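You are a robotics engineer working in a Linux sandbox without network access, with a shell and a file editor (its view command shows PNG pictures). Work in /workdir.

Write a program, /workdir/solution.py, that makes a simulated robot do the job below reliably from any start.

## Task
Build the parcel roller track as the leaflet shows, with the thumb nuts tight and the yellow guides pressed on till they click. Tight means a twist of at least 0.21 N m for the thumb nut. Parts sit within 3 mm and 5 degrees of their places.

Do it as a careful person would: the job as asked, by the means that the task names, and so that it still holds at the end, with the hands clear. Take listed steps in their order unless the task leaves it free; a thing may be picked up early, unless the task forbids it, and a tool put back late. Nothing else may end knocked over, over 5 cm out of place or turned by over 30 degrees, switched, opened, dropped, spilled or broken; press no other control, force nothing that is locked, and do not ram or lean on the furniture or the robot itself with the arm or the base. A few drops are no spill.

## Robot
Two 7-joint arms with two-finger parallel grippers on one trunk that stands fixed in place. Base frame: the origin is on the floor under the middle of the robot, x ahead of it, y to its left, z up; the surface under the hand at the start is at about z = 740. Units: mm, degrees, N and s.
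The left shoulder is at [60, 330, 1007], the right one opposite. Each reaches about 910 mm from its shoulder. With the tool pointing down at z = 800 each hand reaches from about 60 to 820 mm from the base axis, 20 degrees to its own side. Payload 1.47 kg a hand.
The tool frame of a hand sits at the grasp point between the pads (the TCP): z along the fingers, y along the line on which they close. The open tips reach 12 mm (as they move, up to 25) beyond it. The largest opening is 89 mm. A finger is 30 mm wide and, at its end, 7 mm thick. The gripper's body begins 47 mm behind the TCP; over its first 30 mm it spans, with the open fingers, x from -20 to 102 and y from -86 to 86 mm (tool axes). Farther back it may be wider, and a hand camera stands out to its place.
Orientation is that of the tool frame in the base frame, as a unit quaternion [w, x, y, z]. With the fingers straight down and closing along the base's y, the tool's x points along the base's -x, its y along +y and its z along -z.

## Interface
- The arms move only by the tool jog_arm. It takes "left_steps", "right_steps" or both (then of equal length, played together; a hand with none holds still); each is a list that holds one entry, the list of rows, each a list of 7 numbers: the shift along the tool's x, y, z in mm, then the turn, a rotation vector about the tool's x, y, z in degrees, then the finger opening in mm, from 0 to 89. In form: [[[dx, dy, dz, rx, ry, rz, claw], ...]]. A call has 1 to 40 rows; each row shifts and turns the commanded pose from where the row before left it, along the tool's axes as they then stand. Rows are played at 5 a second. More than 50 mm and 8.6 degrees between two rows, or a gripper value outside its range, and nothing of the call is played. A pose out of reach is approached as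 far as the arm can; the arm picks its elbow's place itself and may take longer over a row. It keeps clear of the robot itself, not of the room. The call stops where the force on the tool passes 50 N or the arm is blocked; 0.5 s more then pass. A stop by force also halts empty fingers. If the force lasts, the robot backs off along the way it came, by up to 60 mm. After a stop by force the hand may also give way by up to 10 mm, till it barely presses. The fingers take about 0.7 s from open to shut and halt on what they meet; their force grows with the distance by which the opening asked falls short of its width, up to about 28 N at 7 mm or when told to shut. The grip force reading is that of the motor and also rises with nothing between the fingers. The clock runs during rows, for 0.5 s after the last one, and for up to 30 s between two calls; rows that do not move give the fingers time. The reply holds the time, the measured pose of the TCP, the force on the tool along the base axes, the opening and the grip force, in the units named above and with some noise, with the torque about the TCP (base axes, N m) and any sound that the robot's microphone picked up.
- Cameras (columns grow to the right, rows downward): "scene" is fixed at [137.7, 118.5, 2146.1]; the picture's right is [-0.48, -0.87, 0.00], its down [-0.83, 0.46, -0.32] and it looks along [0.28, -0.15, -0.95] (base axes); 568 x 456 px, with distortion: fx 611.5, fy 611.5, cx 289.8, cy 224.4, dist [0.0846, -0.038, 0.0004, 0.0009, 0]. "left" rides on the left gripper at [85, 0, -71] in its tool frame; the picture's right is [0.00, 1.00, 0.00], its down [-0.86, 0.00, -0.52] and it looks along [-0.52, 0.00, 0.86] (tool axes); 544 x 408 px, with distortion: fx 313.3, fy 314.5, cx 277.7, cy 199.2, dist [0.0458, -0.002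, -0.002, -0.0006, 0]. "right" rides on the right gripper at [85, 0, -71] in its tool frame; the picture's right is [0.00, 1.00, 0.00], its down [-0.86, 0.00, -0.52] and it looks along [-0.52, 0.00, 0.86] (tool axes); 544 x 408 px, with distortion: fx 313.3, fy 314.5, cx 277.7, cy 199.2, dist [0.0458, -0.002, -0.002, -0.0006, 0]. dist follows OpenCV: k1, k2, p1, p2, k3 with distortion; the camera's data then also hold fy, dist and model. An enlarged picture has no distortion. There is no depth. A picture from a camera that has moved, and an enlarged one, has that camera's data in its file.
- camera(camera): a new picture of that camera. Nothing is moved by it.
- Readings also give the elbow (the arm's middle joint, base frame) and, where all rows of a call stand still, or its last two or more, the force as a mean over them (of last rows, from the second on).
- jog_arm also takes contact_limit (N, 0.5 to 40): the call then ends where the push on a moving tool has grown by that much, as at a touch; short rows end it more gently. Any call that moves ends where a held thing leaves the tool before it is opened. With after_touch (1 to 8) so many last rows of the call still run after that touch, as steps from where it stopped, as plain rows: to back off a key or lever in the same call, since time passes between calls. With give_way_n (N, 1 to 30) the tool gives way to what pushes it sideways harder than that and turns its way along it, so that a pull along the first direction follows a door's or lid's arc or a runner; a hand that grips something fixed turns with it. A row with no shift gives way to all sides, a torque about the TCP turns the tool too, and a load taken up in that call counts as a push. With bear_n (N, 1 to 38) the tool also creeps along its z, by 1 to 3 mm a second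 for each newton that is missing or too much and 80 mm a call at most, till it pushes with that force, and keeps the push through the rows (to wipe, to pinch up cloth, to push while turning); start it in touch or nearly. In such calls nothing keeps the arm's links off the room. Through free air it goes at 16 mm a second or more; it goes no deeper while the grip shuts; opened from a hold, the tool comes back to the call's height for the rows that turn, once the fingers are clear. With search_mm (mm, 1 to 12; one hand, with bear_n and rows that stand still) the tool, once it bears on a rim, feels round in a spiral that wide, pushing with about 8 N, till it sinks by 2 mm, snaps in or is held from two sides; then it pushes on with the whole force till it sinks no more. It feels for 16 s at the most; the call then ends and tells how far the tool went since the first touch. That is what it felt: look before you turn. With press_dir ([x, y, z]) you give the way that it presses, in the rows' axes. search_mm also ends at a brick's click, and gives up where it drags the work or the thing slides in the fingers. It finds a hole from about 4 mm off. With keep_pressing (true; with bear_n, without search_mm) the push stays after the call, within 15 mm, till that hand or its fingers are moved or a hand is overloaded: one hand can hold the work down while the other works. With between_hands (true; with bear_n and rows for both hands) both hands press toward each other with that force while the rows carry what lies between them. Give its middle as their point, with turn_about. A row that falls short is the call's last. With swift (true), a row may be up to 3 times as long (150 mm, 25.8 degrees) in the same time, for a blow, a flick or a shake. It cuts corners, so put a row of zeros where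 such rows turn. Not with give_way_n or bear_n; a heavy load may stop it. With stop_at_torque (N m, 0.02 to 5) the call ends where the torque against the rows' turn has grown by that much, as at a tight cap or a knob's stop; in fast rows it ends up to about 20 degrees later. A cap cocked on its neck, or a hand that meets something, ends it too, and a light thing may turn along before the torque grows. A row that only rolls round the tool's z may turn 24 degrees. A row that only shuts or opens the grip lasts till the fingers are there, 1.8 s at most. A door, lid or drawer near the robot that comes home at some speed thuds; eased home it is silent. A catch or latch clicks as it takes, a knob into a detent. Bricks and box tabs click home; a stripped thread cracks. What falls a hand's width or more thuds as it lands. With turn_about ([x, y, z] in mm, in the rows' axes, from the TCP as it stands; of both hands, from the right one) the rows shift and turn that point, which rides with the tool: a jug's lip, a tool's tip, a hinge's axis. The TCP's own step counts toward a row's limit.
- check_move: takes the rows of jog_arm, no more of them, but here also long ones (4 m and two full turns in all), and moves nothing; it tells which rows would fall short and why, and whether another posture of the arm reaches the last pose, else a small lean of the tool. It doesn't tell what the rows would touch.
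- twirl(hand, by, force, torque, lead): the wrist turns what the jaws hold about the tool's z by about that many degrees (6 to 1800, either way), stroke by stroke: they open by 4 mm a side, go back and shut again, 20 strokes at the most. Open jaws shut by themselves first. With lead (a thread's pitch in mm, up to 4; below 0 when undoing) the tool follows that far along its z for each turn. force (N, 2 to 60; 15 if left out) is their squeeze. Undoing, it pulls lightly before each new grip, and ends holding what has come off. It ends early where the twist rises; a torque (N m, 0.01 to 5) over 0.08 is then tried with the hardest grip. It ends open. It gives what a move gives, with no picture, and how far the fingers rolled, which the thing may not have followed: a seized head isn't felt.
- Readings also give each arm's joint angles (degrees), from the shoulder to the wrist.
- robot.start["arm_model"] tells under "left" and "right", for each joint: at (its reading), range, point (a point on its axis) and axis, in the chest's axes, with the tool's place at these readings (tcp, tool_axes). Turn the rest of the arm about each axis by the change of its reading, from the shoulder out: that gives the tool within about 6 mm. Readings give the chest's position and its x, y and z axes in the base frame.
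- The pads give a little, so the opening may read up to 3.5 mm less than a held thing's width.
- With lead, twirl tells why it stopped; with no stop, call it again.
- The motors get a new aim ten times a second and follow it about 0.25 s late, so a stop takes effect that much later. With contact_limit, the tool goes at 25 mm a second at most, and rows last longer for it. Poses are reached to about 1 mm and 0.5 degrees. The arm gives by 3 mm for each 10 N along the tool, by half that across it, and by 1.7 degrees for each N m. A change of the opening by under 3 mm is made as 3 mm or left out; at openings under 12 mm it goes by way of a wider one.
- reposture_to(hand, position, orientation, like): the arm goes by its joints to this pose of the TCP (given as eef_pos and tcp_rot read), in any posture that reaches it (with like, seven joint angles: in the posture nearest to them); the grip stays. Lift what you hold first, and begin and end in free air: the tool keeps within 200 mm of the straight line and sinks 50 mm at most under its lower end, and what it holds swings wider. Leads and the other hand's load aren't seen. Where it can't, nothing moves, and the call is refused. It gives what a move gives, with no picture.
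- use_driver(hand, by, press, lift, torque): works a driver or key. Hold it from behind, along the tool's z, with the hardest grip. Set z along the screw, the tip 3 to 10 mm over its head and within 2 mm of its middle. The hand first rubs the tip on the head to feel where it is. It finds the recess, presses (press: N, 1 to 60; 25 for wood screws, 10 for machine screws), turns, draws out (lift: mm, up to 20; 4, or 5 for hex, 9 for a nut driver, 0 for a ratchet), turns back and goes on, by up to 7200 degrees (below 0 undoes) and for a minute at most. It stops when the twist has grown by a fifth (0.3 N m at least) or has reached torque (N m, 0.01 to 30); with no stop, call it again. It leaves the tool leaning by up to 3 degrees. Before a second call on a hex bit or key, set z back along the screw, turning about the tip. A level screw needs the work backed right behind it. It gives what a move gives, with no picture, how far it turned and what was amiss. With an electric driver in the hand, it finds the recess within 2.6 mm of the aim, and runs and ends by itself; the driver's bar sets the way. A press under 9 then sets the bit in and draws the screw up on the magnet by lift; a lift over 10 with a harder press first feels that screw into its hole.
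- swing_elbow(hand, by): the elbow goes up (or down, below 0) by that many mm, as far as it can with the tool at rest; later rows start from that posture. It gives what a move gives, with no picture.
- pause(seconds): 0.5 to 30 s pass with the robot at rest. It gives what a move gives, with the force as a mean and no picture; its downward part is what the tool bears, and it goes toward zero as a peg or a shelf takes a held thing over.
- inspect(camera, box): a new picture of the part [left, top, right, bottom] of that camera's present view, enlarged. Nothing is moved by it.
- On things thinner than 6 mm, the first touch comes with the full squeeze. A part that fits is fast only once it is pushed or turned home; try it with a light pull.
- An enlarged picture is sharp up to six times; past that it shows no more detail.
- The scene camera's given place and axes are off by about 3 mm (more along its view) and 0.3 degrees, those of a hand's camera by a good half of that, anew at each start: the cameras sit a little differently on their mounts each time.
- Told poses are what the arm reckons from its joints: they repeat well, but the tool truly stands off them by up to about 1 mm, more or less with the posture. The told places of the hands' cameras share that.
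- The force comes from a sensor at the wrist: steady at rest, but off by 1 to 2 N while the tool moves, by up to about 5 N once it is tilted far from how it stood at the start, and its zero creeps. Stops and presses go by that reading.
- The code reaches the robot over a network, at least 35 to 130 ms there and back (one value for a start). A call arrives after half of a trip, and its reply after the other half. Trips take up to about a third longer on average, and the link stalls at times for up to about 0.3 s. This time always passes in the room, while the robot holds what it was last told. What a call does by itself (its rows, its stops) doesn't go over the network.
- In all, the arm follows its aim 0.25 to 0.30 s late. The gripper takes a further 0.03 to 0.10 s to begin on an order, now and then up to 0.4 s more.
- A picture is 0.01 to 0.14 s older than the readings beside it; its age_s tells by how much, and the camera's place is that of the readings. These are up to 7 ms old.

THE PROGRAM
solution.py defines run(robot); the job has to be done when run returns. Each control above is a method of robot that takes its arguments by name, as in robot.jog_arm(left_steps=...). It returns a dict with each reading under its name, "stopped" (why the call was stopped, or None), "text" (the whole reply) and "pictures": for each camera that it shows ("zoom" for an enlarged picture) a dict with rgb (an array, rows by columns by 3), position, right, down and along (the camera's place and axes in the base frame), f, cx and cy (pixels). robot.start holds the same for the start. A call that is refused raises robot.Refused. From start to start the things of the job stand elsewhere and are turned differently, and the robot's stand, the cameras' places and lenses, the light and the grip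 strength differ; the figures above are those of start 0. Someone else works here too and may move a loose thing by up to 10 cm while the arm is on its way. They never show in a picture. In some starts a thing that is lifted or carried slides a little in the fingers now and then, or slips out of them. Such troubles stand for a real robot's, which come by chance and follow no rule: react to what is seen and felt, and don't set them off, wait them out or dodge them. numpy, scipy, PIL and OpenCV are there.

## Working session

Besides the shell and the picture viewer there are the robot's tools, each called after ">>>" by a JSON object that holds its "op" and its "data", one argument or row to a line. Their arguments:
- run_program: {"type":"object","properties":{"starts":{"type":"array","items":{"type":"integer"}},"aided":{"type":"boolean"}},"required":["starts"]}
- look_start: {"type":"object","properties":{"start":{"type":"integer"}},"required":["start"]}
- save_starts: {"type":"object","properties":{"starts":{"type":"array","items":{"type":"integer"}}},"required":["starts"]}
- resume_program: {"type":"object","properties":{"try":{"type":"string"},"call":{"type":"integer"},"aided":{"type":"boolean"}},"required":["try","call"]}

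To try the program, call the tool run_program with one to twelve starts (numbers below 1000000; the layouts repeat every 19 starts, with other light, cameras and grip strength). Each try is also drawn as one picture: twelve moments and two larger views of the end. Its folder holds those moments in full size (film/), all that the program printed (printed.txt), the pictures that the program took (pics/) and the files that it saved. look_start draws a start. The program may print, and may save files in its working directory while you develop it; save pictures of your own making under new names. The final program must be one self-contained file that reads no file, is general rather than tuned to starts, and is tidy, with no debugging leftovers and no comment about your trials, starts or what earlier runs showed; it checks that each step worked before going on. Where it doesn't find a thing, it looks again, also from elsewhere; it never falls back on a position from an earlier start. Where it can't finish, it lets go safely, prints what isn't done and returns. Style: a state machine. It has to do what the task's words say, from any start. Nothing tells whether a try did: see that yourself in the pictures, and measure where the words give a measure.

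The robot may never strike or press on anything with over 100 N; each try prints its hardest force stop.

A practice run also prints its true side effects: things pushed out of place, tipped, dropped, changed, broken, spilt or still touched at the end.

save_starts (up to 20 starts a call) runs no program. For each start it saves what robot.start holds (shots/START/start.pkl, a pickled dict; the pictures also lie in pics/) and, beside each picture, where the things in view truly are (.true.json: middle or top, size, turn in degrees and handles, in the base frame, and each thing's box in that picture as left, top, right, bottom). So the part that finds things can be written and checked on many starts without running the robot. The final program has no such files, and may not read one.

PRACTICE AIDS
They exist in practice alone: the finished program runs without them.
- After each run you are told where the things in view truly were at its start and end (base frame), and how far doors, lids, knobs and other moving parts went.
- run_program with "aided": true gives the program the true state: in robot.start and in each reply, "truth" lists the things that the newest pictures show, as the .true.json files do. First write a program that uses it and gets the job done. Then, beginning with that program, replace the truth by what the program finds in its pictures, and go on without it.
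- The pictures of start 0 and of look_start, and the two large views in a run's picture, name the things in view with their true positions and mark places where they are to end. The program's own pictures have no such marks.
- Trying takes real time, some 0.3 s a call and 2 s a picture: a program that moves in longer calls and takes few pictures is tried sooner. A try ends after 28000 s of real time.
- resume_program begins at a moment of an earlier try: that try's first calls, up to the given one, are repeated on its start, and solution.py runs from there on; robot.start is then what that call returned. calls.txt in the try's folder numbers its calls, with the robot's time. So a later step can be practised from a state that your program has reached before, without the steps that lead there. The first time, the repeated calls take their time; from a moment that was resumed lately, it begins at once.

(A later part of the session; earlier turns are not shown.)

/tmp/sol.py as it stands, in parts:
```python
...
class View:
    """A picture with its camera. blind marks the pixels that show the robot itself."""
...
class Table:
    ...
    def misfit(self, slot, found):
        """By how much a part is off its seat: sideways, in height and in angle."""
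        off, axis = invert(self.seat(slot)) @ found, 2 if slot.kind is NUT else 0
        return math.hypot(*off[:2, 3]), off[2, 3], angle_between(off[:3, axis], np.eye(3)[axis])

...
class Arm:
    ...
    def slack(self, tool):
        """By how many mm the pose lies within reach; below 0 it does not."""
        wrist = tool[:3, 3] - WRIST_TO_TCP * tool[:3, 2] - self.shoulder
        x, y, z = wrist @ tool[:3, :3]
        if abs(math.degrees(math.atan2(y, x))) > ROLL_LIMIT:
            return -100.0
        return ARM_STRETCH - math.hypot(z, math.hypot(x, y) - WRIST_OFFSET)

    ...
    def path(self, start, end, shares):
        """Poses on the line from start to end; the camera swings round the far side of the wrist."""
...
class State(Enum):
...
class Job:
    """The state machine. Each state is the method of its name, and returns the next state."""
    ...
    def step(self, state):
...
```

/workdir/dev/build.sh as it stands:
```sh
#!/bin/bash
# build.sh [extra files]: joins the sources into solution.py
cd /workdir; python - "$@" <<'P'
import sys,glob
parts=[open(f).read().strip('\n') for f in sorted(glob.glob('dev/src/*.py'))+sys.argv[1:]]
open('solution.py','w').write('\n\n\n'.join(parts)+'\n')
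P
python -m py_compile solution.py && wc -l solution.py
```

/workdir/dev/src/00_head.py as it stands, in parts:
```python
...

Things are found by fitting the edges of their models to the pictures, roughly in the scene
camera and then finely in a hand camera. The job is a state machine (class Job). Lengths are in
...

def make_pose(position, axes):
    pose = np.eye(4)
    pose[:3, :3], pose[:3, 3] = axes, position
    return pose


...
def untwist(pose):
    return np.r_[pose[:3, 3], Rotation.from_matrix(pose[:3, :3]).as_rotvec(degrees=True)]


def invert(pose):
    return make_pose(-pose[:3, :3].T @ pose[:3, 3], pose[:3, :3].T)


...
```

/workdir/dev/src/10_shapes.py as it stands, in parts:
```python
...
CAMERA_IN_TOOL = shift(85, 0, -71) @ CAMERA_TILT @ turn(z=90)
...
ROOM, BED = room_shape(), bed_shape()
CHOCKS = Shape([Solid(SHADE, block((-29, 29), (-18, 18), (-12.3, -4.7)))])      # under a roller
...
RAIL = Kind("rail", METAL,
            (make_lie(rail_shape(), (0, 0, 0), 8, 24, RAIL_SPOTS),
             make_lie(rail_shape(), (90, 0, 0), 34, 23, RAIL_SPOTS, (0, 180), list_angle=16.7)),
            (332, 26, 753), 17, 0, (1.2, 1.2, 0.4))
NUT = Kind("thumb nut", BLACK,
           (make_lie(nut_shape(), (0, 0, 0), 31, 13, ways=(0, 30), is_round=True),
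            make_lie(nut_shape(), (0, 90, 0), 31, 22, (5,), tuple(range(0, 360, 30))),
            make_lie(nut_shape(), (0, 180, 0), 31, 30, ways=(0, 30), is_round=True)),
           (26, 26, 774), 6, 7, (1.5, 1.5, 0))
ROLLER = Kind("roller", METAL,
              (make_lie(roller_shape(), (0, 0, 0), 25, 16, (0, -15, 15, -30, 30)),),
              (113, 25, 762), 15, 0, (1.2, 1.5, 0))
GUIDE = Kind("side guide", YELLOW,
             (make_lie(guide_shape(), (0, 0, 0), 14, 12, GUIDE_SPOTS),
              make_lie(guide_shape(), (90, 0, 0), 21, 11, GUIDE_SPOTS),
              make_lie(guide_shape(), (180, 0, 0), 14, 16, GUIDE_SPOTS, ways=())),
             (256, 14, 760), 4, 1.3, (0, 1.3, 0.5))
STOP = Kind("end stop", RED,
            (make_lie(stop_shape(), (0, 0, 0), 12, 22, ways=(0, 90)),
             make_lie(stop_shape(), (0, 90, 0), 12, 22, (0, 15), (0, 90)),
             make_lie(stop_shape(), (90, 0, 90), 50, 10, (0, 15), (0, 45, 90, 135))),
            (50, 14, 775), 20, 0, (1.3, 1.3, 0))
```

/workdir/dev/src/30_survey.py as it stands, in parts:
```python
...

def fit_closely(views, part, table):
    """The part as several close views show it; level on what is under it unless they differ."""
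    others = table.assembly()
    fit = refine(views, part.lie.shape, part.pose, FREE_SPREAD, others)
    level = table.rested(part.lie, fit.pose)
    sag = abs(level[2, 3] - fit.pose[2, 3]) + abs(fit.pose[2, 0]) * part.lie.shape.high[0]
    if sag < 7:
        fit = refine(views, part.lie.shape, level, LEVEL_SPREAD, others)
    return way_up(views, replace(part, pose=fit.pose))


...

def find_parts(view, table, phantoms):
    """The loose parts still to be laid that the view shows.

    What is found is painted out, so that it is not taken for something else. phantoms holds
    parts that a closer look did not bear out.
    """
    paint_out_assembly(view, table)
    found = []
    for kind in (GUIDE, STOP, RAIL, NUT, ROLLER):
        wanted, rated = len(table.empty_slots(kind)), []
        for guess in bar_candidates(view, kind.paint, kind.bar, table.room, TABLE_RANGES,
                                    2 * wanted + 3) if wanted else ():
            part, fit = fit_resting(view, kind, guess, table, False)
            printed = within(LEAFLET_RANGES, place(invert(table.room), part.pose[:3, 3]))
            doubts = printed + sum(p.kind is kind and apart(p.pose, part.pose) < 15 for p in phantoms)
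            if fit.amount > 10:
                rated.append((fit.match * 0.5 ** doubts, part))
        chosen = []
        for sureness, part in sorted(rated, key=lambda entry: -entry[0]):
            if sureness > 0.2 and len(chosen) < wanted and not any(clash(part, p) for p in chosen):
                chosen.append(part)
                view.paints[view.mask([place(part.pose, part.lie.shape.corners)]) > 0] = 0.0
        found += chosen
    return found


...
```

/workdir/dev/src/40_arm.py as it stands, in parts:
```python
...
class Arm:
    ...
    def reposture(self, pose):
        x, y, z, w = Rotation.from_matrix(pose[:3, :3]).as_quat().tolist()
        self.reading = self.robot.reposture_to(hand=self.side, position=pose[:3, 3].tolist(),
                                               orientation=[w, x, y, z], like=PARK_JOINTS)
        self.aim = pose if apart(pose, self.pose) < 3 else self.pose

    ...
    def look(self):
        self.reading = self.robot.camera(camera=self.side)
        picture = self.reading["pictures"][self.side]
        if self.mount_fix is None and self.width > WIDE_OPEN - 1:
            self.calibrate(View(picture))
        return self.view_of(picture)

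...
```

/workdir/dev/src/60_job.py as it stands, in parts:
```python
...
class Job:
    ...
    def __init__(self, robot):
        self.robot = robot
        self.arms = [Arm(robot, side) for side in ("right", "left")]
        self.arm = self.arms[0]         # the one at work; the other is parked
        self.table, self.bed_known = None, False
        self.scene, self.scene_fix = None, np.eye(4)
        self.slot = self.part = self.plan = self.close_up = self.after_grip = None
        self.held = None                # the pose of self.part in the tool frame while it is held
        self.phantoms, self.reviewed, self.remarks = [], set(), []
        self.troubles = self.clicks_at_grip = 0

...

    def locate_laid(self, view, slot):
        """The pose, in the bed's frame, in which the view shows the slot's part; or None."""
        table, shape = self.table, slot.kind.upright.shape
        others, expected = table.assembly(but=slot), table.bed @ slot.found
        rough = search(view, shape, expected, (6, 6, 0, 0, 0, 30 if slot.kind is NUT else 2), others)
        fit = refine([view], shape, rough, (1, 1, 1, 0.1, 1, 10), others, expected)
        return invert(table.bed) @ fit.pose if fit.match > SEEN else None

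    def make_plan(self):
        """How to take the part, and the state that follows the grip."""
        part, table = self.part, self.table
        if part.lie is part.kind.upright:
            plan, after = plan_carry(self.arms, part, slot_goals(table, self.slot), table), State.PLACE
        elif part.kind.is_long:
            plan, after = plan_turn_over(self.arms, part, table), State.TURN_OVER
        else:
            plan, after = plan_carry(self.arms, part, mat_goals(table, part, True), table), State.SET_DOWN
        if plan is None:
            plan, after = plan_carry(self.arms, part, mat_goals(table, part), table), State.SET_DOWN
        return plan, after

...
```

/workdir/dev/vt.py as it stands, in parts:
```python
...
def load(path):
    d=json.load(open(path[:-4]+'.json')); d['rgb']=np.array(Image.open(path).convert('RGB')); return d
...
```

```bash
cd /workdir; ls runs/016_start1/pics | head -30; cat runs/016_start1/pics/$(ls runs/016_start1/pics | grep json | tail -1); cat > dev/dbg.py <<'E'
# ---- development overlay: logging and snapshots ----
import pickle, time, os, json, traceback, io
np.set_printoptions(suppress=True, precision=2, linewidth=200)
_LOG = []
_NAMED = {}
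for _n, _k in dict(RAIL=RAIL, NUT=NUT, ROLLER=ROLLER, GUIDE=GUIDE, STOP=STOP).items():
    _NAMED[_n] = _k
    for _i, _l in enumerate(_k.lies):
        _NAMED[f"{_n}.{_i}"] = _l
        _NAMED[f"{_n}.{_i}.shape"] = _l.shape
for _n in "BED ROOM CHOCKS Job Arm Table Slot Part Plan View Shape Solid State Fit".split():
    _NAMED[_n] = globals()[_n]
_IDS = {id(v): k for k, v in _NAMED.items()}


class _Spy:
    def __init__(self, robot):
        self._r, self.start, self.Refused, self.calls, self.clock, self.last = robot, robot.start, robot.Refused, 0, 0.0, robot.start
        self.pics, self.truth = 0, None
    def __getattr__(self, name):
        f = getattr(self._r, name)
        def call(**kw):
            self.calls += 1
            try:
                r = f(**kw)
            except self.Refused as e:
                log(f"   #{self.calls} {name} REFUSED {e}")
                raise
            self.clock, self.last = r.get("clock", self.clock), r
            self.pics += bool(r.get("pictures"))
            if r.get("truth"): self.truth = r["truth"]
            side = "left" if "left_steps" in kw or "left" in (kw.get("hand"), kw.get("camera")) else "right"
            if name not in ("inspect",):
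                rows = kw.get(side + "_steps", [[]])[0]
                heard = re.findall(r"heard[^\n]*", r["text"])
                opts = {k: v for k, v in kw.items() if not k.endswith("_steps") and k not in ("like", "orientation", "position", "hand", "camera")}
                log(f"   #{self.calls} t={self.clock:.1f} {name} {side[0]} n={len(rows)} {opts or ''} p={r.get(side+'_eef_pos')} F={r.get(side+'_contact_force')} T={r.get(side+'_wrist_torque')} w={r.get(side+'_width')} {r['stopped'] or ''} {heard or ''}" + (f" pic{self.pics}" if r.get("pictures") else ""))
            return r
        return call


def log(text):
    with open("log.txt", "a") as f:
        f.write(text + "\n")


def _six(p):
    return np.r_[p[:3, 3], Rotation.from_matrix(p[:3, :3]).as_euler("xyz", degrees=True)].round(1).tolist()


def _dump(obj, path, spy):
    class P(pickle.Pickler):
        def persistent_id(self, o):
            return "robot" if o is spy else _IDS.get(id(o))
    with open(path, "wb") as f:
        P(f).dump(obj)


def _load(path, spy):
    class U(pickle.Unpickler):
        def persistent_load(self, key):
            return spy if key == "robot" else _NAMED[key]
    with open(path, "rb") as f:
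        return U(f).load()


def _view_state(self):
    return {k: (v.astype(np.float16) if k == "rgb" else v) for k, v in self.__dict__.items() if k not in ("edges", "paints")}
def _view_set(self, d):
    self.__dict__.update(d); self.rgb = self.rgb.astype(np.float32)
View.__getstate__, View.__setstate__ = _view_state, _view_set


def _wrap(owner, name, after):
    f = getattr(owner, name) if not isinstance(owner, dict) else owner[name]
    def g(*a, **k):
        r = f(*a, **k)
        try:
            after(r, *a, **k)
        except Exception as e:
            log(f"   (log failed {name}: {e!r})")
        return r
    if isinstance(owner, dict): owner[name] = g
    else: setattr(owner, name, g)


_FITS = []
_wrap(globals(), "refine", lambda r, views, shape, pose, *a, **k: _FITS.append((r, pose)))
def _m():
    return f"match {_FITS[-1][0].match:.2f}/{_FITS[-1][0].amount:.0f}"
_old_held = Job.locate_held
def _locate_held(self, view, *a, **k):
    before = self.held
    try:
        return _old_held(self, view, *a, **k)
    finally:
        log(f"  held {_m()} change {untwist(invert(before) @ self.held).round(1).tolist()} pose {_six(self.arm.pose @ self.held)}")
Job.locate_held = _locate_held
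_old_track = Job.locate_track
def _locate_track(self, view, *a, **k):
    before = self.table.bed
    try:
        return _old_track(self, view, *a, **k)
    finally:
        log(f"  track {_m()} change {untwist(invert(before) @ self.table.bed).round(2).tolist()} bed {_six(self.table.bed)}")
Job.locate_track = _locate_track
_wrap(Job, "locate_laid", lambda r, self, view, slot, *a, **k: log(f"  laid {slot.kind.name} {_m()} off-home {untwist(invert(slot.home) @ invert(self.table.bed) @ _FITS[-1][0].pose).round(1).tolist()}" + (f" misfit {np.round(self.table.misfit(slot, r), 1)}" if r is not None else " NONE")))
_wrap(globals(), "fit_closely", lambda r, views, part, table: log(f"  closely {r.kind.name} lie {r.kind.lies.index(r.lie)} {_m()} {_six(r.pose)} from {_six(part.pose)}"))
_wrap(globals(), "find_parts", lambda r, *a: [log(f"  found {p.kind.name} lie {p.kind.lies.index(p.lie)} {_six(p.pose)}") for p in r])
_wrap(Arm, "calibrate", lambda r, self, view: log(f"  calibrate {self.side} {_m()} {None if self.mount_fix is None else untwist(self.mount_fix).round(2).tolist()}"))
def _plan_log(r, self):
    p = r[0]
    log(f"  plan {r[1].name} " + ("NONE" if p is None else f"{p.arm.side} cost {p.cost:.1f} open {p.opening} tool-in-part {_six(invert(p.held))} grip {_six(p.grip)} goal {_six(p.goal)} slack {p.arm.slack(p.grip):.0f},{p.arm.slack(p.goal @ invert(p.held)):.0f}"))
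_wrap(Job, "make_plan", _plan_log)
_LOOKS = []
def _look_log(r, self):
    _LOOKS.append(dict(call=self.robot.calls, pic=self.robot.pics, side=self.side, pose=r.pose, tool=self.pose, width=self.width, truth=self.robot.truth))
_wrap(Arm, "look", _look_log)

_old_step = Job.step
def _step(self, state):
    spy = self.robot
    os.makedirs("snap", exist_ok=True)
    keep = self.scene; self.scene = None
    _dump((self, state, spy.calls, spy.pics), f"snap/{spy.calls:04d}_{state.name}.pkl", spy)
    self.scene = keep
    number = self.table.slots.index(self.slot) + 1 if self.slot else 0
    log(f"{state.name} call {spy.calls} t={spy.clock:.0f} cpu={time.process_time():.0f} slot {number} {self.slot.kind.name if self.slot else ''}")
    troubles = self.troubles
    r = _old_step(self, state)
    if self.troubles != troubles:
        log(f"!! TROUBLE in {state.name}")
    return r
Job.step = _step
_print = print
def print(*a):
    log("PRINT " + " ".join(map(str, a)))
    _print(*a)


def run(robot):
    spy = _Spy(robot)
    conf = json.load(open("/workdir/dev/conf.json")) if os.path.exists("/workdir/dev/conf.json") else {}
    state, job = State.FIND_BED, None
    try:
        if conf.get("resume") and robot.start["clock"] > 0:
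            job, state, spy.calls, spy.pics = _load(conf["resume"], spy)
            for arm in job.arms:
                arm.reading = robot.start
        else:
            job = Job(spy)
        while state is not State.END:
            if conf.get("until") and job.table and job.table.slots[conf["until"] - 1].done:
                break
            if job.troubles >= conf.get("troubles", 99) or spy.clock > conf.get("clock", 1e9):
                break
            state = job.step(state)
        _print(f"t={spy.clock:.0f} calls={spy.calls} pics={spy.pics} cpu={time.process_time():.0f} troubles={job.troubles} done={''.join('x' if s.done else '.' for s in job.table.slots)} {job.remarks}")
    except Exception:
        log(traceback.format_exc())
        _print(traceback.format_exc()[-700:])
    finally:
        pickle.dump(_LOOKS, open("looks.pkl", "wb"))
E
echo '{"troubles": 4}' > dev/conf.json; dev/build.sh dev/dbg.py
```

```text
000_left.json
000_left.png
000_right.json
000_right.png
000_scene.json
000_scene.png
004_scene.json
004_scene.png
005_zoom.json
005_zoom.png
006_zoom.json
006_zoom.png
007_zoom.json
007_zoom.png
008_zoom.json
008_zoom.png
009_zoom.json
009_zoom.png
010_zoom.json
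010_zoom.png
011_zoom.json
011_zoom.png
012_zoom.json
012_zoom.png
013_zoom.json
013_zoom.png
014_scene.json
014_scene.png
017_left.json
017_left.png
{"position": [613.3, 48.1, 910.4], "right": [-0.0029, -1.0, 0.0013], "down": [-0.8562, 0.0032, 0.5166], "along": [-0.5166, 0.0004, -0.8562], "f": 313.3, "cx": 277.7, "cy": 199.2, "fy": 314.5, "dist": [0.0458, -0.002, -0.002, -0.0006, 0], "model": "radial", "age_s": 0.072}1942 solution.py
```

>>> {"op": "run_program", "data": {
  "starts": [0,2,3,9],
  "aided": true
}}

```text
start 0: the program ran to its end; ended at 13 s after 14 calls; force stops 0; side effects: none; picture: runs/017_start0/film.png
truly, at the start (base frame, mm): notched rail middle [585.0, -355.0, 766.0], turned 0.0 degrees; notched rail middle [585.0, -415.0, 766.0], turned 0.0 degrees; steel roller middle [673.0, 120.0, 761.0], turned -90.0 degrees; steel roller middle [497.0, 120.0, 761.0], turned -90.0 degrees; steel roller middle [673.0, 178.0, 761.0], turned -90.0 degrees; steel roller middle [497.0, 178.0, 761.0], turned -90.0 degrees; steel roller middle [673.0, 236.0, 761.0], turned -90.0 degrees; steel roller middle [497.0, 236.0, 761.0], turned -90.0 degrees; steel roller middle [673.0, 294.0, 761.0], turned -90.0 degrees; end stop middle [470.0, -260.0, 780.0], turned -90.0 degrees; side guide middle [585.0, -475.0, 759.0], turned 0.0 degrees; side guide middle [532.0, -561.0, 759.0], turned -154.0 degrees; thumb nut middle [513.0, -78.0, 767.0], turned 110.0 degrees; thumb nut middle [407.0, -180.0, 767.0], turned 92.0 degrees; thumb nut middle [411.0, 3.0, 767.0], turned -49.0 degrees; thumb nut middle [494.0, -211.0, 767.0], turned -84.0 degrees
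truly, at the end (base frame, mm): notched rail middle [585.0, -355.0, 766.0], turned 0.0 degrees; notched rail middle [585.0, -415.0, 766.0], turned 0.0 degrees; steel roller middle [673.0, 120.0, 761.0], turned -90.0 degrees; steel roller middle [497.0, 120.0, 761.0], turned -90.0 degrees; steel roller middle [673.0, 178.0, 761.0], turned -90.0 degrees; steel roller middle [497.0, 178.0, 761.0], turned -90.0 degrees; steel roller middle [673.0, 236.0, 761.0], turned -90.0 degrees; steel roller middle [497.0, 236.0, 761.0], turned -90.0 degrees; steel roller middle [673.0, 294.0, 761.0], turned -90.0 degrees; end stop middle [470.0, -260.0, 780.0], turned -90.0 degrees; side guide middle [585.0, -475.0, 759.0], turned 0.0 degrees; side guide middle [532.0, -561.0, 759.0], turned -154.0 degrees; thumb nut middle [513.0, -78.0, 767.0], turned 110.0 degrees; thumb nut middle [407.0, -180.0, 767.0], turned 92.0 degrees; thumb nut middle [411.0, 3.0, 767.0], turned -49.0 degrees; thumb nut middle [494.0, -211.0, 767.0], turned -84.0 degrees
     ~~~~~~~~~~~~~~~~~~~~~~~~~~~~~~~~~^^
  File "solution.py", line 1517, in find_bed
    self.locate_track(self.view_of(place(seen, BED.box), self.arm, 0), reach=12)
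                      ~~~~~~~~~~~~^^^^^^^^^^^^^^^^^^^^^^^^^^^^^^^^^^^
  File "solution.py", line 1424, in view_of
    return arm.look()
           ~~~~~~~~^^
  File "solution.py", line 1856, in g
    r = f(*a, **k)
  File "solution.py", line 1065, in look
    if self.mount_fix is None and self.width > WIDE_OPEN - 1:
                                  ^^^^^^^^^^
  File "solution.py", line 925, in width
    return float(self.reading[self.side + "_width"])
                 ~~~~~~~~~~~~^^^^^^^^^^^^^^^^^^^^^^
KeyError: 'right_width'

start 2: the program ran to its end; ended at 13 s after 14 calls; force stops 0; side effects: none; picture: runs/017_start2/film.png
truly, at the start (base frame, mm): notched rail middle [635.0, -305.0, 766.0], turned 0.0 degrees; notched rail middle [635.0, -365.0, 766.0], turned 0.0 degrees; steel roller middle [723.0, 170.0, 761.0], turned -90.0 degrees; steel roller middle [547.0, 170.0, 761.0], turned -90.0 degrees; steel roller middle [723.0, 228.0, 761.0], turned -90.0 degrees; steel roller middle [547.0, 228.0, 761.0], turned -90.0 degrees; steel roller middle [723.0, 286.0, 761.0], turned -90.0 degrees; steel roller middle [547.0, 286.0, 761.0], turned -90.0 degrees; steel roller middle [723.0, 344.0, 761.0], turned -90.0 degrees; end stop middle [520.0, -210.0, 780.0], turned -90.0 degrees; side guide middle [570.0, -414.0, 759.0], turned -178.0 degrees; side guide middle [613.0, -518.0, 759.0], turned 28.0 degrees; thumb nut middle [559.0, 65.0, 767.0], turned -136.0 degrees; thumb nut middle [464.0, -117.0, 767.0], turned -64.0 degrees; thumb nut middle [489.0, -60.0, 767.0], turned -152.0 degrees; thumb nut middle [544.0, -117.0, 767.0], turned -117.0 degrees
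truly, at the end (base frame, mm): notched rail middle [635.0, -305.0, 766.0], turned 0.0 degrees; notched rail middle [635.0, -365.0, 766.0], turned 0.0 degrees; steel roller middle [723.0, 170.0, 761.0], turned -90.0 degrees; steel roller middle [547.0, 170.0, 761.0], turned -90.0 degrees; steel roller middle [723.0, 228.0, 761.0], turned -90.0 degrees; steel roller middle [547.0, 228.0, 761.0], turned -90.0 degrees; steel roller middle [723.0, 286.0, 761.0], turned -90.0 degrees; steel roller middle [547.0, 286.0, 761.0], turned -90.0 degrees; steel roller middle [723.0, 344.0, 761.0], turned -90.0 degrees; end stop middle [520.0, -210.0, 780.0], turned -90.0 degrees; side guide middle [570.0, -414.0, 759.0], turned -178.0 degrees; side guide middle [613.0, -518.0, 759.0], turned 28.0 degrees; thumb nut middle [559.0, 65.0, 767.0], turned -136.0 degrees; thumb nut middle [464.0, -117.0, 767.0], turned -64.0 degrees; thumb nut middle [489.0, -60.0, 767.0], turned -152.0 degrees; thumb nut middle [544.0, -117.0, 767.0], turned -117.0 degrees
     ~~~~~~~~~~~~~~~~~~~~~~~~~~~~~~~~~^^
  File "solution.py", line 1517, in find_bed
    self.locate_track(self.view_of(place(seen, BED.box), self.arm, 0), reach=12)
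                      ~~~~~~~~~~~~^^^^^^^^^^^^^^^^^^^^^^^^^^^^^^^^^^^
  File "solution.py", line 1424, in view_of
    return arm.look()
           ~~~~~~~~^^
  File "solution.py", line 1856, in g
    r = f(*a, **k)
  File "solution.py", line 1065, in look
    if self.mount_fix is None and self.width > WIDE_OPEN - 1:
                                  ^^^^^^^^^^
  File "solution.py", line 925, in width
    return float(self.reading[self.side + "_width"])
                 ~~~~~~~~~~~~^^^^^^^^^^^^^^^^^^^^^^
KeyError: 'right_width'

start 3: the program ran to its end; ended at 13 s after 14 calls; force stops 0; side effects: none; picture: runs/017_start3/film.png
truly, at the start (base frame, mm): notched rail middle [585.0, -205.0, 766.0], turned 0.0 degrees; notched rail middle [585.0, -265.0, 766.0], turned 0.0 degrees; steel roller middle [673.0, 270.0, 761.0], turned -90.0 degrees; steel roller middle [497.0, 270.0, 761.0], turned -90.0 degrees; steel roller middle [673.0, 328.0, 761.0], turned -90.0 degrees; steel roller middle [497.0, 328.0, 761.0], turned -90.0 degrees; steel roller middle [673.0, 386.0, 761.0], turned -90.0 degrees; steel roller middle [497.0, 386.0, 761.0], turned -90.0 degrees; steel roller middle [673.0, 444.0, 761.0], turned -90.0 degrees; end stop middle [470.0, -110.0, 780.0], turned -90.0 degrees; side guide middle [585.0, -325.0, 759.0], turned 0.0 degrees; side guide middle [518.0, -408.0, 759.0], turned -6.0 degrees; thumb nut middle [467.0, 207.0, 767.0], turned 167.0 degrees; thumb nut middle [517.0, 205.0, 767.0], turned -172.0 degrees; thumb nut middle [408.0, 26.0, 767.0], turned -130.0 degrees; thumb nut middle [437.0, 150.0, 767.0], turned 64.0 degrees
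truly, at the end (base frame, mm): notched rail middle [585.0, -205.0, 766.0], turned 0.0 degrees; notched rail middle [585.0, -265.0, 766.0], turned 0.0 degrees; steel roller middle [673.0, 270.0, 761.0], turned -90.0 degrees; steel roller middle [497.0, 270.0, 761.0], turned -90.0 degrees; steel roller middle [673.0, 328.0, 761.0], turned -90.0 degrees; steel roller middle [497.0, 328.0, 761.0], turned -90.0 degrees; steel roller middle [673.0, 386.0, 761.0], turned -90.0 degrees; steel roller middle [497.0, 386.0, 761.0], turned -90.0 degrees; steel roller middle [673.0, 444.0, 761.0], turned -90.0 degrees; end stop middle [470.0, -110.0, 780.0], turned -90.0 degrees; side guide middle [585.0, -325.0, 759.0], turned 0.0 degrees; side guide middle [518.0, -408.0, 759.0], turned -6.0 degrees; thumb nut middle [467.0, 207.0, 767.0], turned 167.0 degrees; thumb nut middle [517.0, 205.0, 767.0], turned -172.0 degrees; thumb nut middle [408.0, 26.0, 767.0], turned -130.0 degrees; thumb nut middle [437.0, 150.0, 767.0], turned 64.0 degrees
     ~~~~~~~~~~~~~~~~~~~~~~~~~~~~~~~~~^^
  File "solution.py", line 1517, in find_bed
    self.locate_track(self.view_of(place(seen, BED.box), self.arm, 0), reach=12)
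                      ~~~~~~~~~~~~^^^^^^^^^^^^^^^^^^^^^^^^^^^^^^^^^^^
  File "solution.py", line 1424, in view_of
    return arm.look()
           ~~~~~~~~^^
  File "solution.py", line 1856, in g
    r = f(*a, **k)
  File "solution.py", line 1065, in look
    if self.mount_fix is None and self.width > WIDE_OPEN - 1:
                                  ^^^^^^^^^^
  File "solution.py", line 925, in width
    return float(self.reading[self.side + "_width"])
                 ~~~~~~~~~~~~^^^^^^^^^^^^^^^^^^^^^^
KeyError: 'right_width'

start 9: the program ran to its end; ended at 12 s after 14 calls; force stops 0; side effects: none; picture: runs/017_start9/film.png
truly, at the start (base frame, mm): notched rail middle [535.0, -355.0, 766.0], turned 0.0 degrees; notched rail middle [535.0, -415.0, 766.0], turned 0.0 degrees; steel roller middle [623.0, 120.0, 761.0], turned -90.0 degrees; steel roller middle [447.0, 120.0, 761.0], turned -90.0 degrees; steel roller middle [623.0, 178.0, 761.0], turned -90.0 degrees; steel roller middle [447.0, 178.0, 761.0], turned -90.0 degrees; steel roller middle [623.0, 236.0, 761.0], turned -90.0 degrees; steel roller middle [447.0, 236.0, 761.0], turned -90.0 degrees; steel roller middle [623.0, 294.0, 761.0], turned -90.0 degrees; end stop middle [420.0, -260.0, 780.0], turned -90.0 degrees; side guide middle [535.0, -475.0, 759.0], turned 0.0 degrees; side guide middle [571.0, -531.0, 759.0], turned 6.0 degrees; thumb nut middle [357.0, 17.0, 767.0], turned 73.0 degrees; thumb nut middle [710.0, 31.0, 767.0], turned 6.0 degrees; thumb nut middle [386.0, -307.0, 767.0], turned 36.0 degrees; thumb nut middle [360.0, -178.0, 767.0], turned -70.0 degrees
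truly, at the end (base frame, mm): notched rail middle [535.0, -355.0, 766.0], turned 0.0 degrees; notched rail middle [535.0, -415.0, 766.0], turned 0.0 degrees; steel roller middle [623.0, 120.0, 761.0], turned -90.0 degrees; steel roller middle [447.0, 120.0, 761.0], turned -90.0 degrees; steel roller middle [623.0, 178.0, 761.0], turned -90.0 degrees; steel roller middle [447.0, 178.0, 761.0], turned -90.0 degrees; steel roller middle [623.0, 236.0, 761.0], turned -90.0 degrees; steel roller middle [447.0, 236.0, 761.0], turned -90.0 degrees; steel roller middle [623.0, 294.0, 761.0], turned -90.0 degrees; end stop middle [420.0, -260.0, 780.0], turned -90.0 degrees; side guide middle [535.0, -475.0, 759.0], turned 0.0 degrees; side guide middle [571.0, -531.0, 759.0], turned 6.0 degrees; thumb nut middle [357.0, 17.0, 767.0], turned 73.0 degrees; thumb nut middle [710.0, 31.0, 767.0], turned 6.0 degrees; thumb nut middle [360.0, -178.0, 767.0], turned -70.0 degrees; track bed middle [585.0, -120.0, 762.0], turned -90.0 degrees
     ~~~~~~~~~~~~~~~~~~~~~~~~~~~~~~~~~^^
  File "solution.py", line 1517, in find_bed
    self.locate_track(self.view_of(place(seen, BED.box), self.arm, 0), reach=12)
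                      ~~~~~~~~~~~~^^^^^^^^^^^^^^^^^^^^^^^^^^^^^^^^^^^
  File "solution.py", line 1424, in view_of
    return arm.look()
           ~~~~~~~~^^
  File "solution.py", line 1856, in g
    r = f(*a, **k)
  File "solution.py", line 1065, in look
    if self.mount_fix is None and self.width > WIDE_OPEN - 1:
                                  ^^^^^^^^^^
  File "solution.py", line 925, in width
    return float(self.reading[self.side + "_width"])
                 ~~~~~~~~~~~~^^^^^^^^^^^^^^^^^^^^^^
KeyError: 'right_width'
```

```bash
cd /workdir; head -c 3500 runs/017_start0/log.txt; ls runs/017_start0/pics | tail
```

```text
FIND_BED call 0 t=0 cpu=0 slot 0 
   #1 t=3.6 reposture_to r n=0  p=[260.0, -519.9, 1000.0] F=[-0.1, -0.1, -0.1] T=[0.03, -0.01, 0.0] w=88.8  
   #2 t=7.1 reposture_to l n=0  p=[259.8, 520.4, 1000.0] F=[-0.2, 0.6, 0.4] T=[-0.08, -0.02, 0.0] w=88.8  
   #3 t=7.1 camera r n=0  p=None F=None T=None w=None   pic1
   #13 t=13.1 jog_arm r n=15  p=[632.1, -119.5, 970.9] F=[-0.3, -0.1, -0.4] T=[-0.01, -0.08, 0.01] w=88.8  
   #14 t=13.1 camera r n=0  p=None F=None T=None w=None   pic11
Traceback (most recent call last):
  File "solution.py", line 1936, in run
    state = job.step(state)
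  File "solution.py", line 1909, in _step
    r = _old_step(self, state)
  File "solution.py", line 1385, in step
    return getattr(self, state.name.lower())()
           ~~~~~~~~~~~~~~~~~~~~~~~~~~~~~~~~~^^
  File "solution.py", line 1517, in find_bed
    self.locate_track(self.view_of(place(seen, BED.box), self.arm, 0), reach=12)
                      ~~~~~~~~~~~~^^^^^^^^^^^^^^^^^^^^^^^^^^^^^^^^^^^
  File "solution.py", line 1424, in view_of
    return arm.look()
           ~~~~~~~~^^
  File "solution.py", line 1856, in g
    r = f(*a, **k)
  File "solution.py", line 1065, in look
    if self.mount_fix is None and self.width > WIDE_OPEN - 1:
                                  ^^^^^^^^^^
  File "solution.py", line 925, in width
    return float(self.reading[self.side + "_width"])
                 ~~~~~~~~~~~~^^^^^^^^^^^^^^^^^^^^^^
KeyError: 'right_width'

010_zoom.json
010_zoom.png
011_zoom.json
011_zoom.png
012_zoom.json
012_zoom.png
013_zoom.json
013_zoom.png
016_right.json
016_right.png
```

```bash
cd /workdir; cat > /tmp/c.py <<'E'
import sys; sys.path.insert(0,'/workdir/dev')
from vt import *
np.set_printoptions(precision=3)
A=[]
for s in range(38):
    st=pickle.load(open(f'/workdir/shots/{s}/start.pkl','rb'))
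    for side in('left','right'):
        w,x,y,z=st[side+'_tcp_rot']; T=make_pose(st[side+'_eef_pos'],Rotation.from_quat([x,y,z,w]).as_matrix())
        A.append(untwist(invert(T@CAMERA_IN_TOOL)@View(st['pictures'][side]).pose))
print(st['left_tcp_rot'],st['left_eef_pos'],list(st))
A=np.array(A);print(A.mean(0),A.std(0),np.abs(A).max(0))
E
python /tmp/c.py; cat runs/017_start0/pics/016_right.json
```

```text
[0.0, 0.0, 1.0, 0.0] [373.9, 115.6, 1089.9] ['stopped', 'text', 'clock', 'left_eef_pos', 'left_tcp_rot', 'left_contact_force', 'left_wrist_torque', 'left_width', 'left_finger_force', 'left_joint angles', 'left_elbow', 'right_eef_pos', 'right_tcp_rot', 'right_contact_force', 'right_wrist_torque', 'right_width', 'right_finger_force', 'right_joint angles', 'right_elbow', 'chest position', 'chest axes', 'pictures', 'arm_model']
[-0.107 -0.305  0.469  0.063 -0.005  0.022] [0.52  0.435 0.375 0.053 0.06  0.045] [1.1   1.031 1.182 0.197 0.168 0.105]
{"position": [696.3, -119.7, 1060.6], "right": [-0.0031, -1.0, -0.0005], "down": [-0.9608, 0.0029, 0.2771], "along": [-0.2771, 0.0014, -0.9608], "f": 313.3, "cx": 277.7, "cy": 199.2, "fy": 314.5, "dist": [0.0458, -0.002, -0.002, -0.0006, 0], "model": "radial", "age_s": 0.136}
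```

```bash
cd /workdir; python - <<'E'
import re
p='dev/src/40_arm.py'; s=open(p).read()
s=s.replace('''        self.reading = self.robot.camera(camera=self.side)
        picture = self.reading["pictures"][self.side]
''','''        picture = self.robot.camera(camera=self.side)["pictures"][self.side]
''')
open(p,'w').write(s)
p='dev/dbg.py'; s=open(p).read()
s=s.replace('''            if name not in ("inspect",):''','''            if name == "camera":
                log(f"   #{self.calls} camera {kw['camera']}")
            elif name != "inspect":''').replace(''' + (f" pic{self.pics}" if r.get("pictures") else ""))''',')')
s=s.replace("_print(traceback.format_exc()[-700:])","_print(traceback.format_exc()[-300:])")
open(p,'w').write(s)
E
dev/build.sh dev/dbg.py
```

```text
1943 solution.py
```

>>> {"op": "run_program", "data": {
  "starts": [0,3],
  "aided": true
}}

```text
start 0: the program ran to its end; ended at 686 s after 273 calls; force stops 0; side effects: track nut2 is still touched; picture: runs/018_start0/film.png
truly, at the start (base frame, mm): notched rail middle [585.0, -355.0, 766.0], turned 0.0 degrees; notched rail middle [585.0, -415.0, 766.0], turned 0.0 degrees; steel roller middle [673.0, 120.0, 761.0], turned -90.0 degrees; steel roller middle [497.0, 120.0, 761.0], turned -90.0 degrees; steel roller middle [673.0, 178.0, 761.0], turned -90.0 degrees; steel roller middle [497.0, 178.0, 761.0], turned -90.0 degrees; steel roller middle [673.0, 236.0, 761.0], turned -90.0 degrees; steel roller middle [497.0, 236.0, 761.0], turned -90.0 degrees; steel roller middle [673.0, 294.0, 761.0], turned -90.0 degrees; end stop middle [470.0, -260.0, 780.0], turned -90.0 degrees; side guide middle [585.0, -475.0, 759.0], turned 0.0 degrees; side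 guide middle [532.0, -561.0, 759.0], turned -154.0 degrees; thumb nut middle [513.0, -78.0, 767.0], turned 110.0 degrees; thumb nut middle [407.0, -180.0, 767.0], turned 92.0 degrees; thumb nut middle [411.0, 3.0, 767.0], turned -49.0 degrees; thumb nut middle [494.0, -211.0, 767.0], turned -84.0 degrees
truly, at the end (base frame, mm): notched rail middle [569.0, -119.0, 773.0], turned 90.0 degrees; notched rail middle [701.0, -119.0, 773.0], turned 90.0 degrees; steel roller middle [673.0, 120.0, 761.0], turned -90.0 degrees; steel roller middle [497.0, 120.0, 761.0], turned -90.0 degrees; steel roller middle [673.0, 178.0, 761.0], turned -90.0 degrees; steel roller middle [497.0, 178.0, 761.0], turned -90.0 degrees; steel roller middle [673.0, 236.0, 761.0], turned -90.0 degrees; steel roller middle [497.0, 236.0, 761.0], turned -90.0 degrees; steel roller middle [673.0, 294.0, 761.0], turned -90.0 degrees; end stop middle [470.0, -260.0, 780.0], turned -90.0 degrees; side guide middle [585.0, -475.0, 759.0], turned 0.0 degrees; side guide middle [532.0, -561.0, 759.0], turned -154.0 degrees; thumb nut middle [568.0, -272.0, 778.0], turned 50.0 degrees; thumb nut middle [570.0, 32.0, 802.0], turned -30.0 degrees; thumb nut middle [700.0, -272.0, 778.0], turned -129.0 degrees; track board middle [585.0, -120.0, 750.0], turned -90.0 degrees
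Trouble in PLACE: the rail is not in the fingers as it was
Trouble in SET_DOWN: there is no room to set the rail down
solution.py:1859: UserWarning: Gimbal lock detected. Setting third angle to zero since it is not possible to uniquely determine all angles.
  after(r, *a, **k)
Trouble in PLACE: the thumb nut is not in the fingers as it was
Trouble in PLACE: the thumb nut is not in the fingers as it was
t=685 calls=273 pics=59 cpu=38 troubles=4 done=xxxxx........... []

start 3: the program ran to its end; ended at 699 s after 289 calls; force stops 0; side effects: track nut0 is still touched; picture: runs/018_start3/film.png
truly, at the start (base frame, mm): notched rail middle [585.0, -205.0, 766.0], turned 0.0 degrees; notched rail middle [585.0, -265.0, 766.0], turned 0.0 degrees; steel roller middle [673.0, 270.0, 761.0], turned -90.0 degrees; steel roller middle [497.0, 270.0, 761.0], turned -90.0 degrees; steel roller middle [673.0, 328.0, 761.0], turned -90.0 degrees; steel roller middle [497.0, 328.0, 761.0], turned -90.0 degrees; steel roller middle [673.0, 386.0, 761.0], turned -90.0 degrees; steel roller middle [497.0, 386.0, 761.0], turned -90.0 degrees; steel roller middle [673.0, 444.0, 761.0], turned -90.0 degrees; end stop middle [470.0, -110.0, 780.0], turned -90.0 degrees; side guide middle [585.0, -325.0, 759.0], turned 0.0 degrees; side guide middle [518.0, -408.0, 759.0], turned -6.0 degrees; thumb nut middle [467.0, 207.0, 767.0], turned 167.0 degrees; thumb nut middle [517.0, 205.0, 767.0], turned -172.0 degrees; thumb nut middle [408.0, 26.0, 767.0], turned -130.0 degrees; thumb nut middle [437.0, 150.0, 767.0], turned 64.0 degrees
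truly, at the end (base frame, mm): notched rail middle [700.0, 29.0, 773.0], turned 90.0 degrees; notched rail middle [568.0, 30.0, 773.0], turned 90.0 degrees; steel roller middle [673.0, 270.0, 761.0], turned -90.0 degrees; steel roller middle [497.0, 270.0, 761.0], turned -90.0 degrees; steel roller middle [673.0, 328.0, 761.0], turned -90.0 degrees; steel roller middle [497.0, 328.0, 761.0], turned -90.0 degrees; steel roller middle [673.0, 386.0, 761.0], turned -90.0 degrees; steel roller middle [497.0, 386.0, 761.0], turned -90.0 degrees; steel roller middle [673.0, 444.0, 761.0], turned -90.0 degrees; end stop middle [470.0, -110.0, 780.0], turned -90.0 degrees; side guide middle [585.0, -325.0, 759.0], turned 0.0 degrees; side guide middle [518.0, -408.0, 759.0], turned -6.0 degrees; thumb nut middle [570.0, 181.0, 816.0], turned -31.0 degrees; thumb nut middle [700.0, 182.0, 778.0], turned 140.0 degrees; thumb nut middle [567.0, -122.0, 778.0], turned 170.0 degrees; thumb nut middle [699.0, -122.0, 778.0], turned 19.0 degrees
Trouble in PLACE: the thumb nut has slid too far in the fingers
The thumb nut does not sit in its place; it is taken again.
solution.py:1859: UserWarning: Gimbal lock detected. Setting third angle to zero since it is not possible to uniquely determine all angles.
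  after(r, *a, **k)
Trouble in PLACE: the thumb nut is not in the fingers as it was
Trouble in SET_DOWN: the thumb nut is not in the fingers as it was
Trouble in PLACE: the thumb nut is not in the fingers as it was
t=699 calls=289 pics=71 cpu=44 troubles=4 done=xxxxx........... []
```

```bash
cd /workdir; cat > dev/lg.sh <<'E'
#!/bin/bash
# lg.sh run from to : log between two call numbers (all) ; lg.sh run : short
if [ -z "$2" ]; then grep -v '^   #\|^  found\|TROUBLE' runs/$1/log.txt | cut -c1-220
else awk -v a=$2 -v b=$3 '{ if ($1 ~ /^#/) c=substr($1,2)+0; if ($2=="call") c=$3+0; if (c>=a && c<=b) print }' runs/$1/log.txt | grep -v '^  found' | sed 's/jog_arm //' | cut -c1-260; fi
E
chmod +x dev/lg.sh; dev/lg.sh 018_start0 0 62
```

```text
FIND_BED call 0 t=0 cpu=0 slot 0 
   #1 t=3.6 reposture_to r n=0  p=[259.8, -519.9, 999.5] F=[0.0, -0.2, -0.2] T=[0.03, 0.0, 0.0] w=88.8  
   #2 t=7.1 reposture_to l n=0  p=[259.8, 520.4, 999.8] F=[0.0, 0.3, 0.6] T=[-0.04, 0.01, 0.0] w=88.8  
   #3 camera scene
   #13 t=12.9 r n=15  p=[632.4, -119.3, 971.0] F=[-0.2, 0.0, -0.3] T=[-0.02, -0.07, 0.01] w=88.8  
   #14 camera right
  calibrate right match 0.88/46 [-1.23, 1.51, -2.48, 0.0, -0.0, 0.0]
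  track match 0.35/210 change [0.57, -3.6, -2.71, 0.0, 0.0, -0.48] bed [637.5, -119.8, 756.0, -0.0, -0.0, -90.4]
SURVEY call 14 t=13 cpu=2 slot 0 
CHOOSE call 14 t=13 cpu=9 slot 0 
LOOK call 14 t=13 cpu=9 slot 1 rail
  plan PLACE right cost 1.2 open 28.0 tool-in-part [-0.0, 0.0, 17.3, 180.0, 0.0, 0.0] grip [585.4, -414.6, 783.3, 180.0, -0.0, -0.5] goal [703.4, -120.2, 773.0, 0.0, 0.0, 89.6] slack 183,39
   #15 t=24.7 r n=15  p=[585.5, -396.1, 922.5] F=[0.0, 0.2, 0.0] T=[-0.03, -0.01, -0.01] w=88.8  
   #16 camera right
  closely rail lie 0 match 0.57/231 [586.1, -415.5, 766.0, -0.0, -0.0, 0.0] from [586.1, -415.5, 766.0, -0.0, -0.0, 0.0]
APPROACH call 16 t=25 cpu=10 slot 1 rail
  plan PLACE right cost 1.2 open 28.0 tool-in-part [-0.0, -0.0, 17.3, 180.0, 0.0, 0.0] grip [586.1, -415.5, 783.3, 180.0, -0.0, 0.0] goal [703.4, -120.2, 773.0, 0.0, 0.0, 89.6] slack 183,39
   #17 t=29.1 r n=15  p=[585.9, -415.6, 847.1] F=[-0.2, -0.1, -0.1] T=[0.03, -0.03, 0.01] w=27.6  
   #18 camera right
  closely rail lie 0 match 0.60/424 [586.0, -415.3, 766.0, -0.0, -0.0, -0.0] from [585.9, -415.1, 766.0, -0.0, -0.0, -0.0]
GRIP call 18 t=29 cpu=10 slot 1 rail
   #19 t=30.7 r n=3  p=[585.9, -415.2, 812.4] F=[-0.3, 0.0, -0.2] T=[0.01, -0.04, 0.0] w=27.6  
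   #20 t=33.0 r n=8 {'contact_limit': 4.0} p=[586.0, -414.9, 783.7] F=[0.3, 0.0, -0.2] T=[0.02, 0.04, 0.01] w=27.6  
   #21 t=34.2 r n=2  p=[585.9, -415.1, 783.6] F=[-1.4, -1.5, 5.6] T=[-0.06, 0.26, -0.08] w=7.9  
PLACE call 21 t=34 cpu=10 slot 1 rail
   #22 t=39.4 r n=21  p=[703.2, -120.2, 817.6] F=[0.2, -0.1, -2.4] T=[0.03, 0.02, 0.01] w=7.9  
   #23 camera right
  held match 0.38/66 change [-3.5, 0.3, -2.5, -0.0, 2.1, 0.1] pose [702.8, -123.7, 797.4, 0.2, 2.2, 89.8]
  track match 0.42/68 change [0.18, -2.03, 0.11, 0.0, 0.0, -0.04] bed [635.4, -120.0, 756.1, -0.0, -0.0, -90.4]
   #24 t=40.7 r n=2  p=[702.0, -118.2, 815.5] F=[-0.1, -0.2, -2.3] T=[0.04, 0.0, 0.0] w=7.9  
   #25 t=42.3 r n=13 {'contact_limit': 3.0} p=[702.0, -118.1, 810.5] F=[-0.2, -0.2, -2.5] T=[0.06, -0.03, 0.0] w=7.9 stopped in row 5 (right hand): the force on the tool changed by as much as was asked; the commanded pose now lies on the row's line, as far alo
   #26 t=43.6 r n=3  p=[701.5, -117.2, 821.0] F=[-0.1, 0.0, -2.4] T=[0.0, -0.02, 0.0] w=7.9  
   #27 camera right
  held match 0.31/67 change [-4.3, -0.0, -2.8, -0.0, 1.6, 0.0] pose [701.3, -124.3, 797.9, -0.2, 1.8, 89.6]
  track match 0.51/69 change [0.19, -0.74, -0.08, 0.0, 0.0, 0.07] bed [634.7, -120.2, 756.1, -0.0, 0.0, -90.3]
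   #28 t=44.9 r n=2  p=[700.6, -115.3, 818.4] F=[0.1, -0.2, -2.6] T=[0.05, 0.01, 0.01] w=7.9  
   #29 t=46.7 r n=13 {'contact_limit': 3.0} p=[700.3, -115.7, 811.6] F=[0.3, -0.1, -2.5] T=[0.02, 0.05, 0.02] w=7.9 stopped in row 6 (right hand): the force on the tool changed by as much as was asked; the commanded pose now lies on the row's line, as far alon
   #30 t=48.0 r n=3  p=[701.4, -115.1, 823.7] F=[0.1, -0.3, -2.5] T=[0.06, 0.0, 0.01] w=7.9  
   #31 camera right
  held match 0.57/69 change [7.6, -0.0, 3.5, -0.0, -3.1, -0.0] pose [701.1, -113.9, 803.9, 0.2, -3.2, 89.7]
  track match 0.55/68 change [-0.22, 0.36, -0.1, 0.0, 0.0, 0.09] bed [635.0, -120.0, 756.0, 0.0, 0.0, -90.2]
   #32 t=49.5 r n=3  p=[702.7, -120.3, 814.3] F=[0.0, -0.1, -2.4] T=[0.02, 0.01, 0.01] w=7.9  
   #33 t=51.7 r n=13 {'contact_limit': 3.0} p=[702.8, -120.6, 803.0] F=[0.3, -0.1, -2.1] T=[0.01, 0.02, 0.01] w=7.9 stopped in row 8 (right hand): the force on the tool changed by as much as was asked; the commanded pose now lies on the row's line, as far alon
   #34 t=53.2 r n=4  p=[702.4, -120.3, 820.7] F=[-0.1, -0.2, -2.5] T=[0.04, -0.01, 0.0] w=7.9  
   #35 camera right
  held match 0.40/73 change [0.4, 0.1, -2.3, -0.0, -6.1, 0.1] pose [702.0, -119.6, 798.5, 0.1, -6.4, 89.8]
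  track match 0.55/68 change [0.07, -0.05, 0.02, -0.0, -0.0, 0.06] bed [635.0, -120.0, 756.0, 0.0, 0.0, -90.2]
   #36 t=54.7 r n=3  p=[701.6, -118.0, 817.4] F=[0.1, 0.1, -0.8] T=[0.28, 0.0, -0.02] w=7.9  
   #37 t=56.8 r n=13 {'contact_limit': 3.0} p=[701.2, -118.2, 807.0] F=[-0.9, -0.1, -2.4] T=[0.01, 0.08, 0.17] w=7.9 stopped in row 7 (right hand): the force on the tool changed by as much as was asked; the commanded pose now lies on the row's line, as far alo
   #38 t=58.1 r n=3  p=[701.3, -118.5, 822.9] F=[-0.1, -0.3, -2.6] T=[0.05, -0.03, 0.0] w=7.9  
   #39 camera right
  held match 0.69/67 change [-1.1, 0.3, 4.8, -0.0, 0.3, 0.0] pose [700.7, -121.4, 805.6, -0.2, 0.3, 89.2]
  track match 0.61/74 change [0.04, -0.26, 0.01, 0.0, 0.0, 0.21] bed [634.7, -120.1, 756.0, 0.0, 0.0, -90.0]
   #40 t=59.6 r n=3  p=[701.5, -117.8, 811.3] F=[-0.1, -0.1, -2.3] T=[0.03, -0.02, 0.01] w=7.9  
   #41 t=62.8 r n=13 {'contact_limit': 3.0} p=[701.3, -116.6, 790.1] F=[-0.1, 0.0, -2.3] T=[0.05, -0.03, -0.01] w=7.9 stopped in row 13 (right hand): the force on the tool changed by as much as was asked; the commanded pose now lies on the row's line, as far a
   #42 t=64.1 r n=2  p=[701.3, -116.6, 790.2] F=[0.0, -0.2, 0.0] T=[0.03, 0.0, 0.0] w=13.7  
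CHECK call 42 t=64 cpu=11 slot 1 rail
   #43 t=68.3 r n=17  p=[683.6, -124.8, 929.7] F=[-0.3, 0.0, 0.0] T=[-0.02, -0.06, 0.02] w=88.8  
   #44 camera right
  track match 0.53/176 change [0.01, 0.54, -0.06, -0.0, -0.0, 0.0] bed [635.3, -120.1, 755.9, -0.0, -0.0, -90.0]
  laid rail match 0.55/227 off-home [-0.9, 0.3, -0.6, 0.0, 0.0, 0.2] misfit [ 0.9 -0.6  0.2]
CHOOSE call 44 t=68 cpu=11 slot 1 rail
LOOK call 44 t=68 cpu=11 slot 2 rail
  plan PLACE right cost 1.1 open 28.0 tool-in-part [-0.0, 0.0, 17.3, 180.0, 0.0, 0.0] grip [585.8, -354.6, 783.3, 180.0, -0.0, -0.5] goal [569.3, -120.1, 772.9, 0.0, 0.0, 90.0] slack 189,164
   #45 t=72.7 r n=17  p=[586.1, -336.3, 923.2] F=[0.3, 0.3, -0.2] T=[-0.05, 0.04, -0.03] w=88.8  
   #46 camera right
  closely rail lie 0 match 0.59/232 [585.8, -355.6, 766.0, -0.0, -0.0, 0.0] from [585.8, -355.6, 766.0, -0.0, -0.0, 0.0]
APPROACH call 46 t=73 cpu=12 slot 2 rail
  plan PLACE right cost 1.1 open 28.0 tool-in-part [-0.0, -0.0, 17.3, 180.0, 0.0, 0.0] grip [585.8, -355.6, 783.3, 180.0, -0.0, 0.0] goal [569.3, -120.1, 772.9, 0.0, 0.0, 90.0] slack 189,164
   #47 t=77.1 r n=15  p=[585.6, -355.8, 847.6] F=[-0.2, -0.1, -0.2] T=[0.02, -0.03, 0.01] w=28.3  
   #48 camera right
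  closely rail lie 0 match 0.57/425 [586.0, -355.2, 766.0, -0.0, -0.0, -0.0] from [586.2, -354.9, 766.0, -0.0, -0.0, -0.0]
GRIP call 48 t=77 cpu=12 slot 2 rail
   #49 t=78.7 r n=3  p=[586.2, -354.4, 811.9] F=[-0.1, 0.0, -0.1] T=[0.0, -0.03, 0.0] w=28.3  
   #50 t=80.9 r n=8 {'contact_limit': 4.0} p=[585.8, -354.4, 783.7] F=[-0.1, -0.2, -0.1] T=[0.05, -0.03, 0.01] w=28.3  
   #51 t=82.2 r n=2  p=[585.9, -354.7, 783.8] F=[-0.1, -0.1, -0.1] T=[0.03, -0.28, -0.01] w=7.9  
PLACE call 51 t=82 cpu=12 slot 2 rail
   #52 t=87.7 r n=23  p=[569.6, -120.3, 818.1] F=[-0.2, 0.0, -2.5] T=[0.0, -0.04, 0.01] w=7.9  
   #53 camera right
  held match 0.27/70 change [0.0, 0.0, 0.0, 0.0, 0.0, 0.0] pose [569.6, -120.3, 800.3, -0.0, 0.1, 89.8]
PRINT Trouble in PLACE: the rail is not in the fingers as it was
!! TROUBLE in PLACE
SET_DOWN call 53 t=88 cpu=12 slot 2 rail
PRINT Trouble in SET_DOWN: there is no room to set the rail down
!! TROUBLE in SET_DOWN
RECOVER call 53 t=88 cpu=13 slot 2 rail
   #54 t=90.8 r n=20 {'contact_limit': 3.0} p=[569.7, -119.3, 790.7] F=[-0.2, -0.2, -2.5] T=[0.03, -0.03, 0.0] w=7.9 stopped in row 9 (right hand): the force on the tool changed by as much as was asked; the commanded pose now lies on the row's line, as far alo
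   #55 t=92.6 r n=2  p=[569.0, -120.2, 790.8] F=[0.0, -0.2, -0.1] T=[0.04, 0.0, 0.01] w=13.7  
   #56 t=98.0 r n=23  p=[259.7, -520.0, 999.5] F=[0.0, -0.1, -0.3] T=[0.02, 0.0, 0.0] w=88.3  
SURVEY call 56 t=98 cpu=13 slot 2 rail
   #57 t=99.3 reposture_to r n=0  p=[259.8, -519.9, 1000.2] F=[-0.2, 0.0, -0.3] T=[0.0, -0.03, 0.01] w=88.3  
   #58 t=100.2 reposture_to l n=0  p=[259.8, 520.2, 1000.0] F=[-0.4, 0.0, 0.1] T=[0.01, -0.05, -0.01] w=88.8  
   #59 camera scene
```

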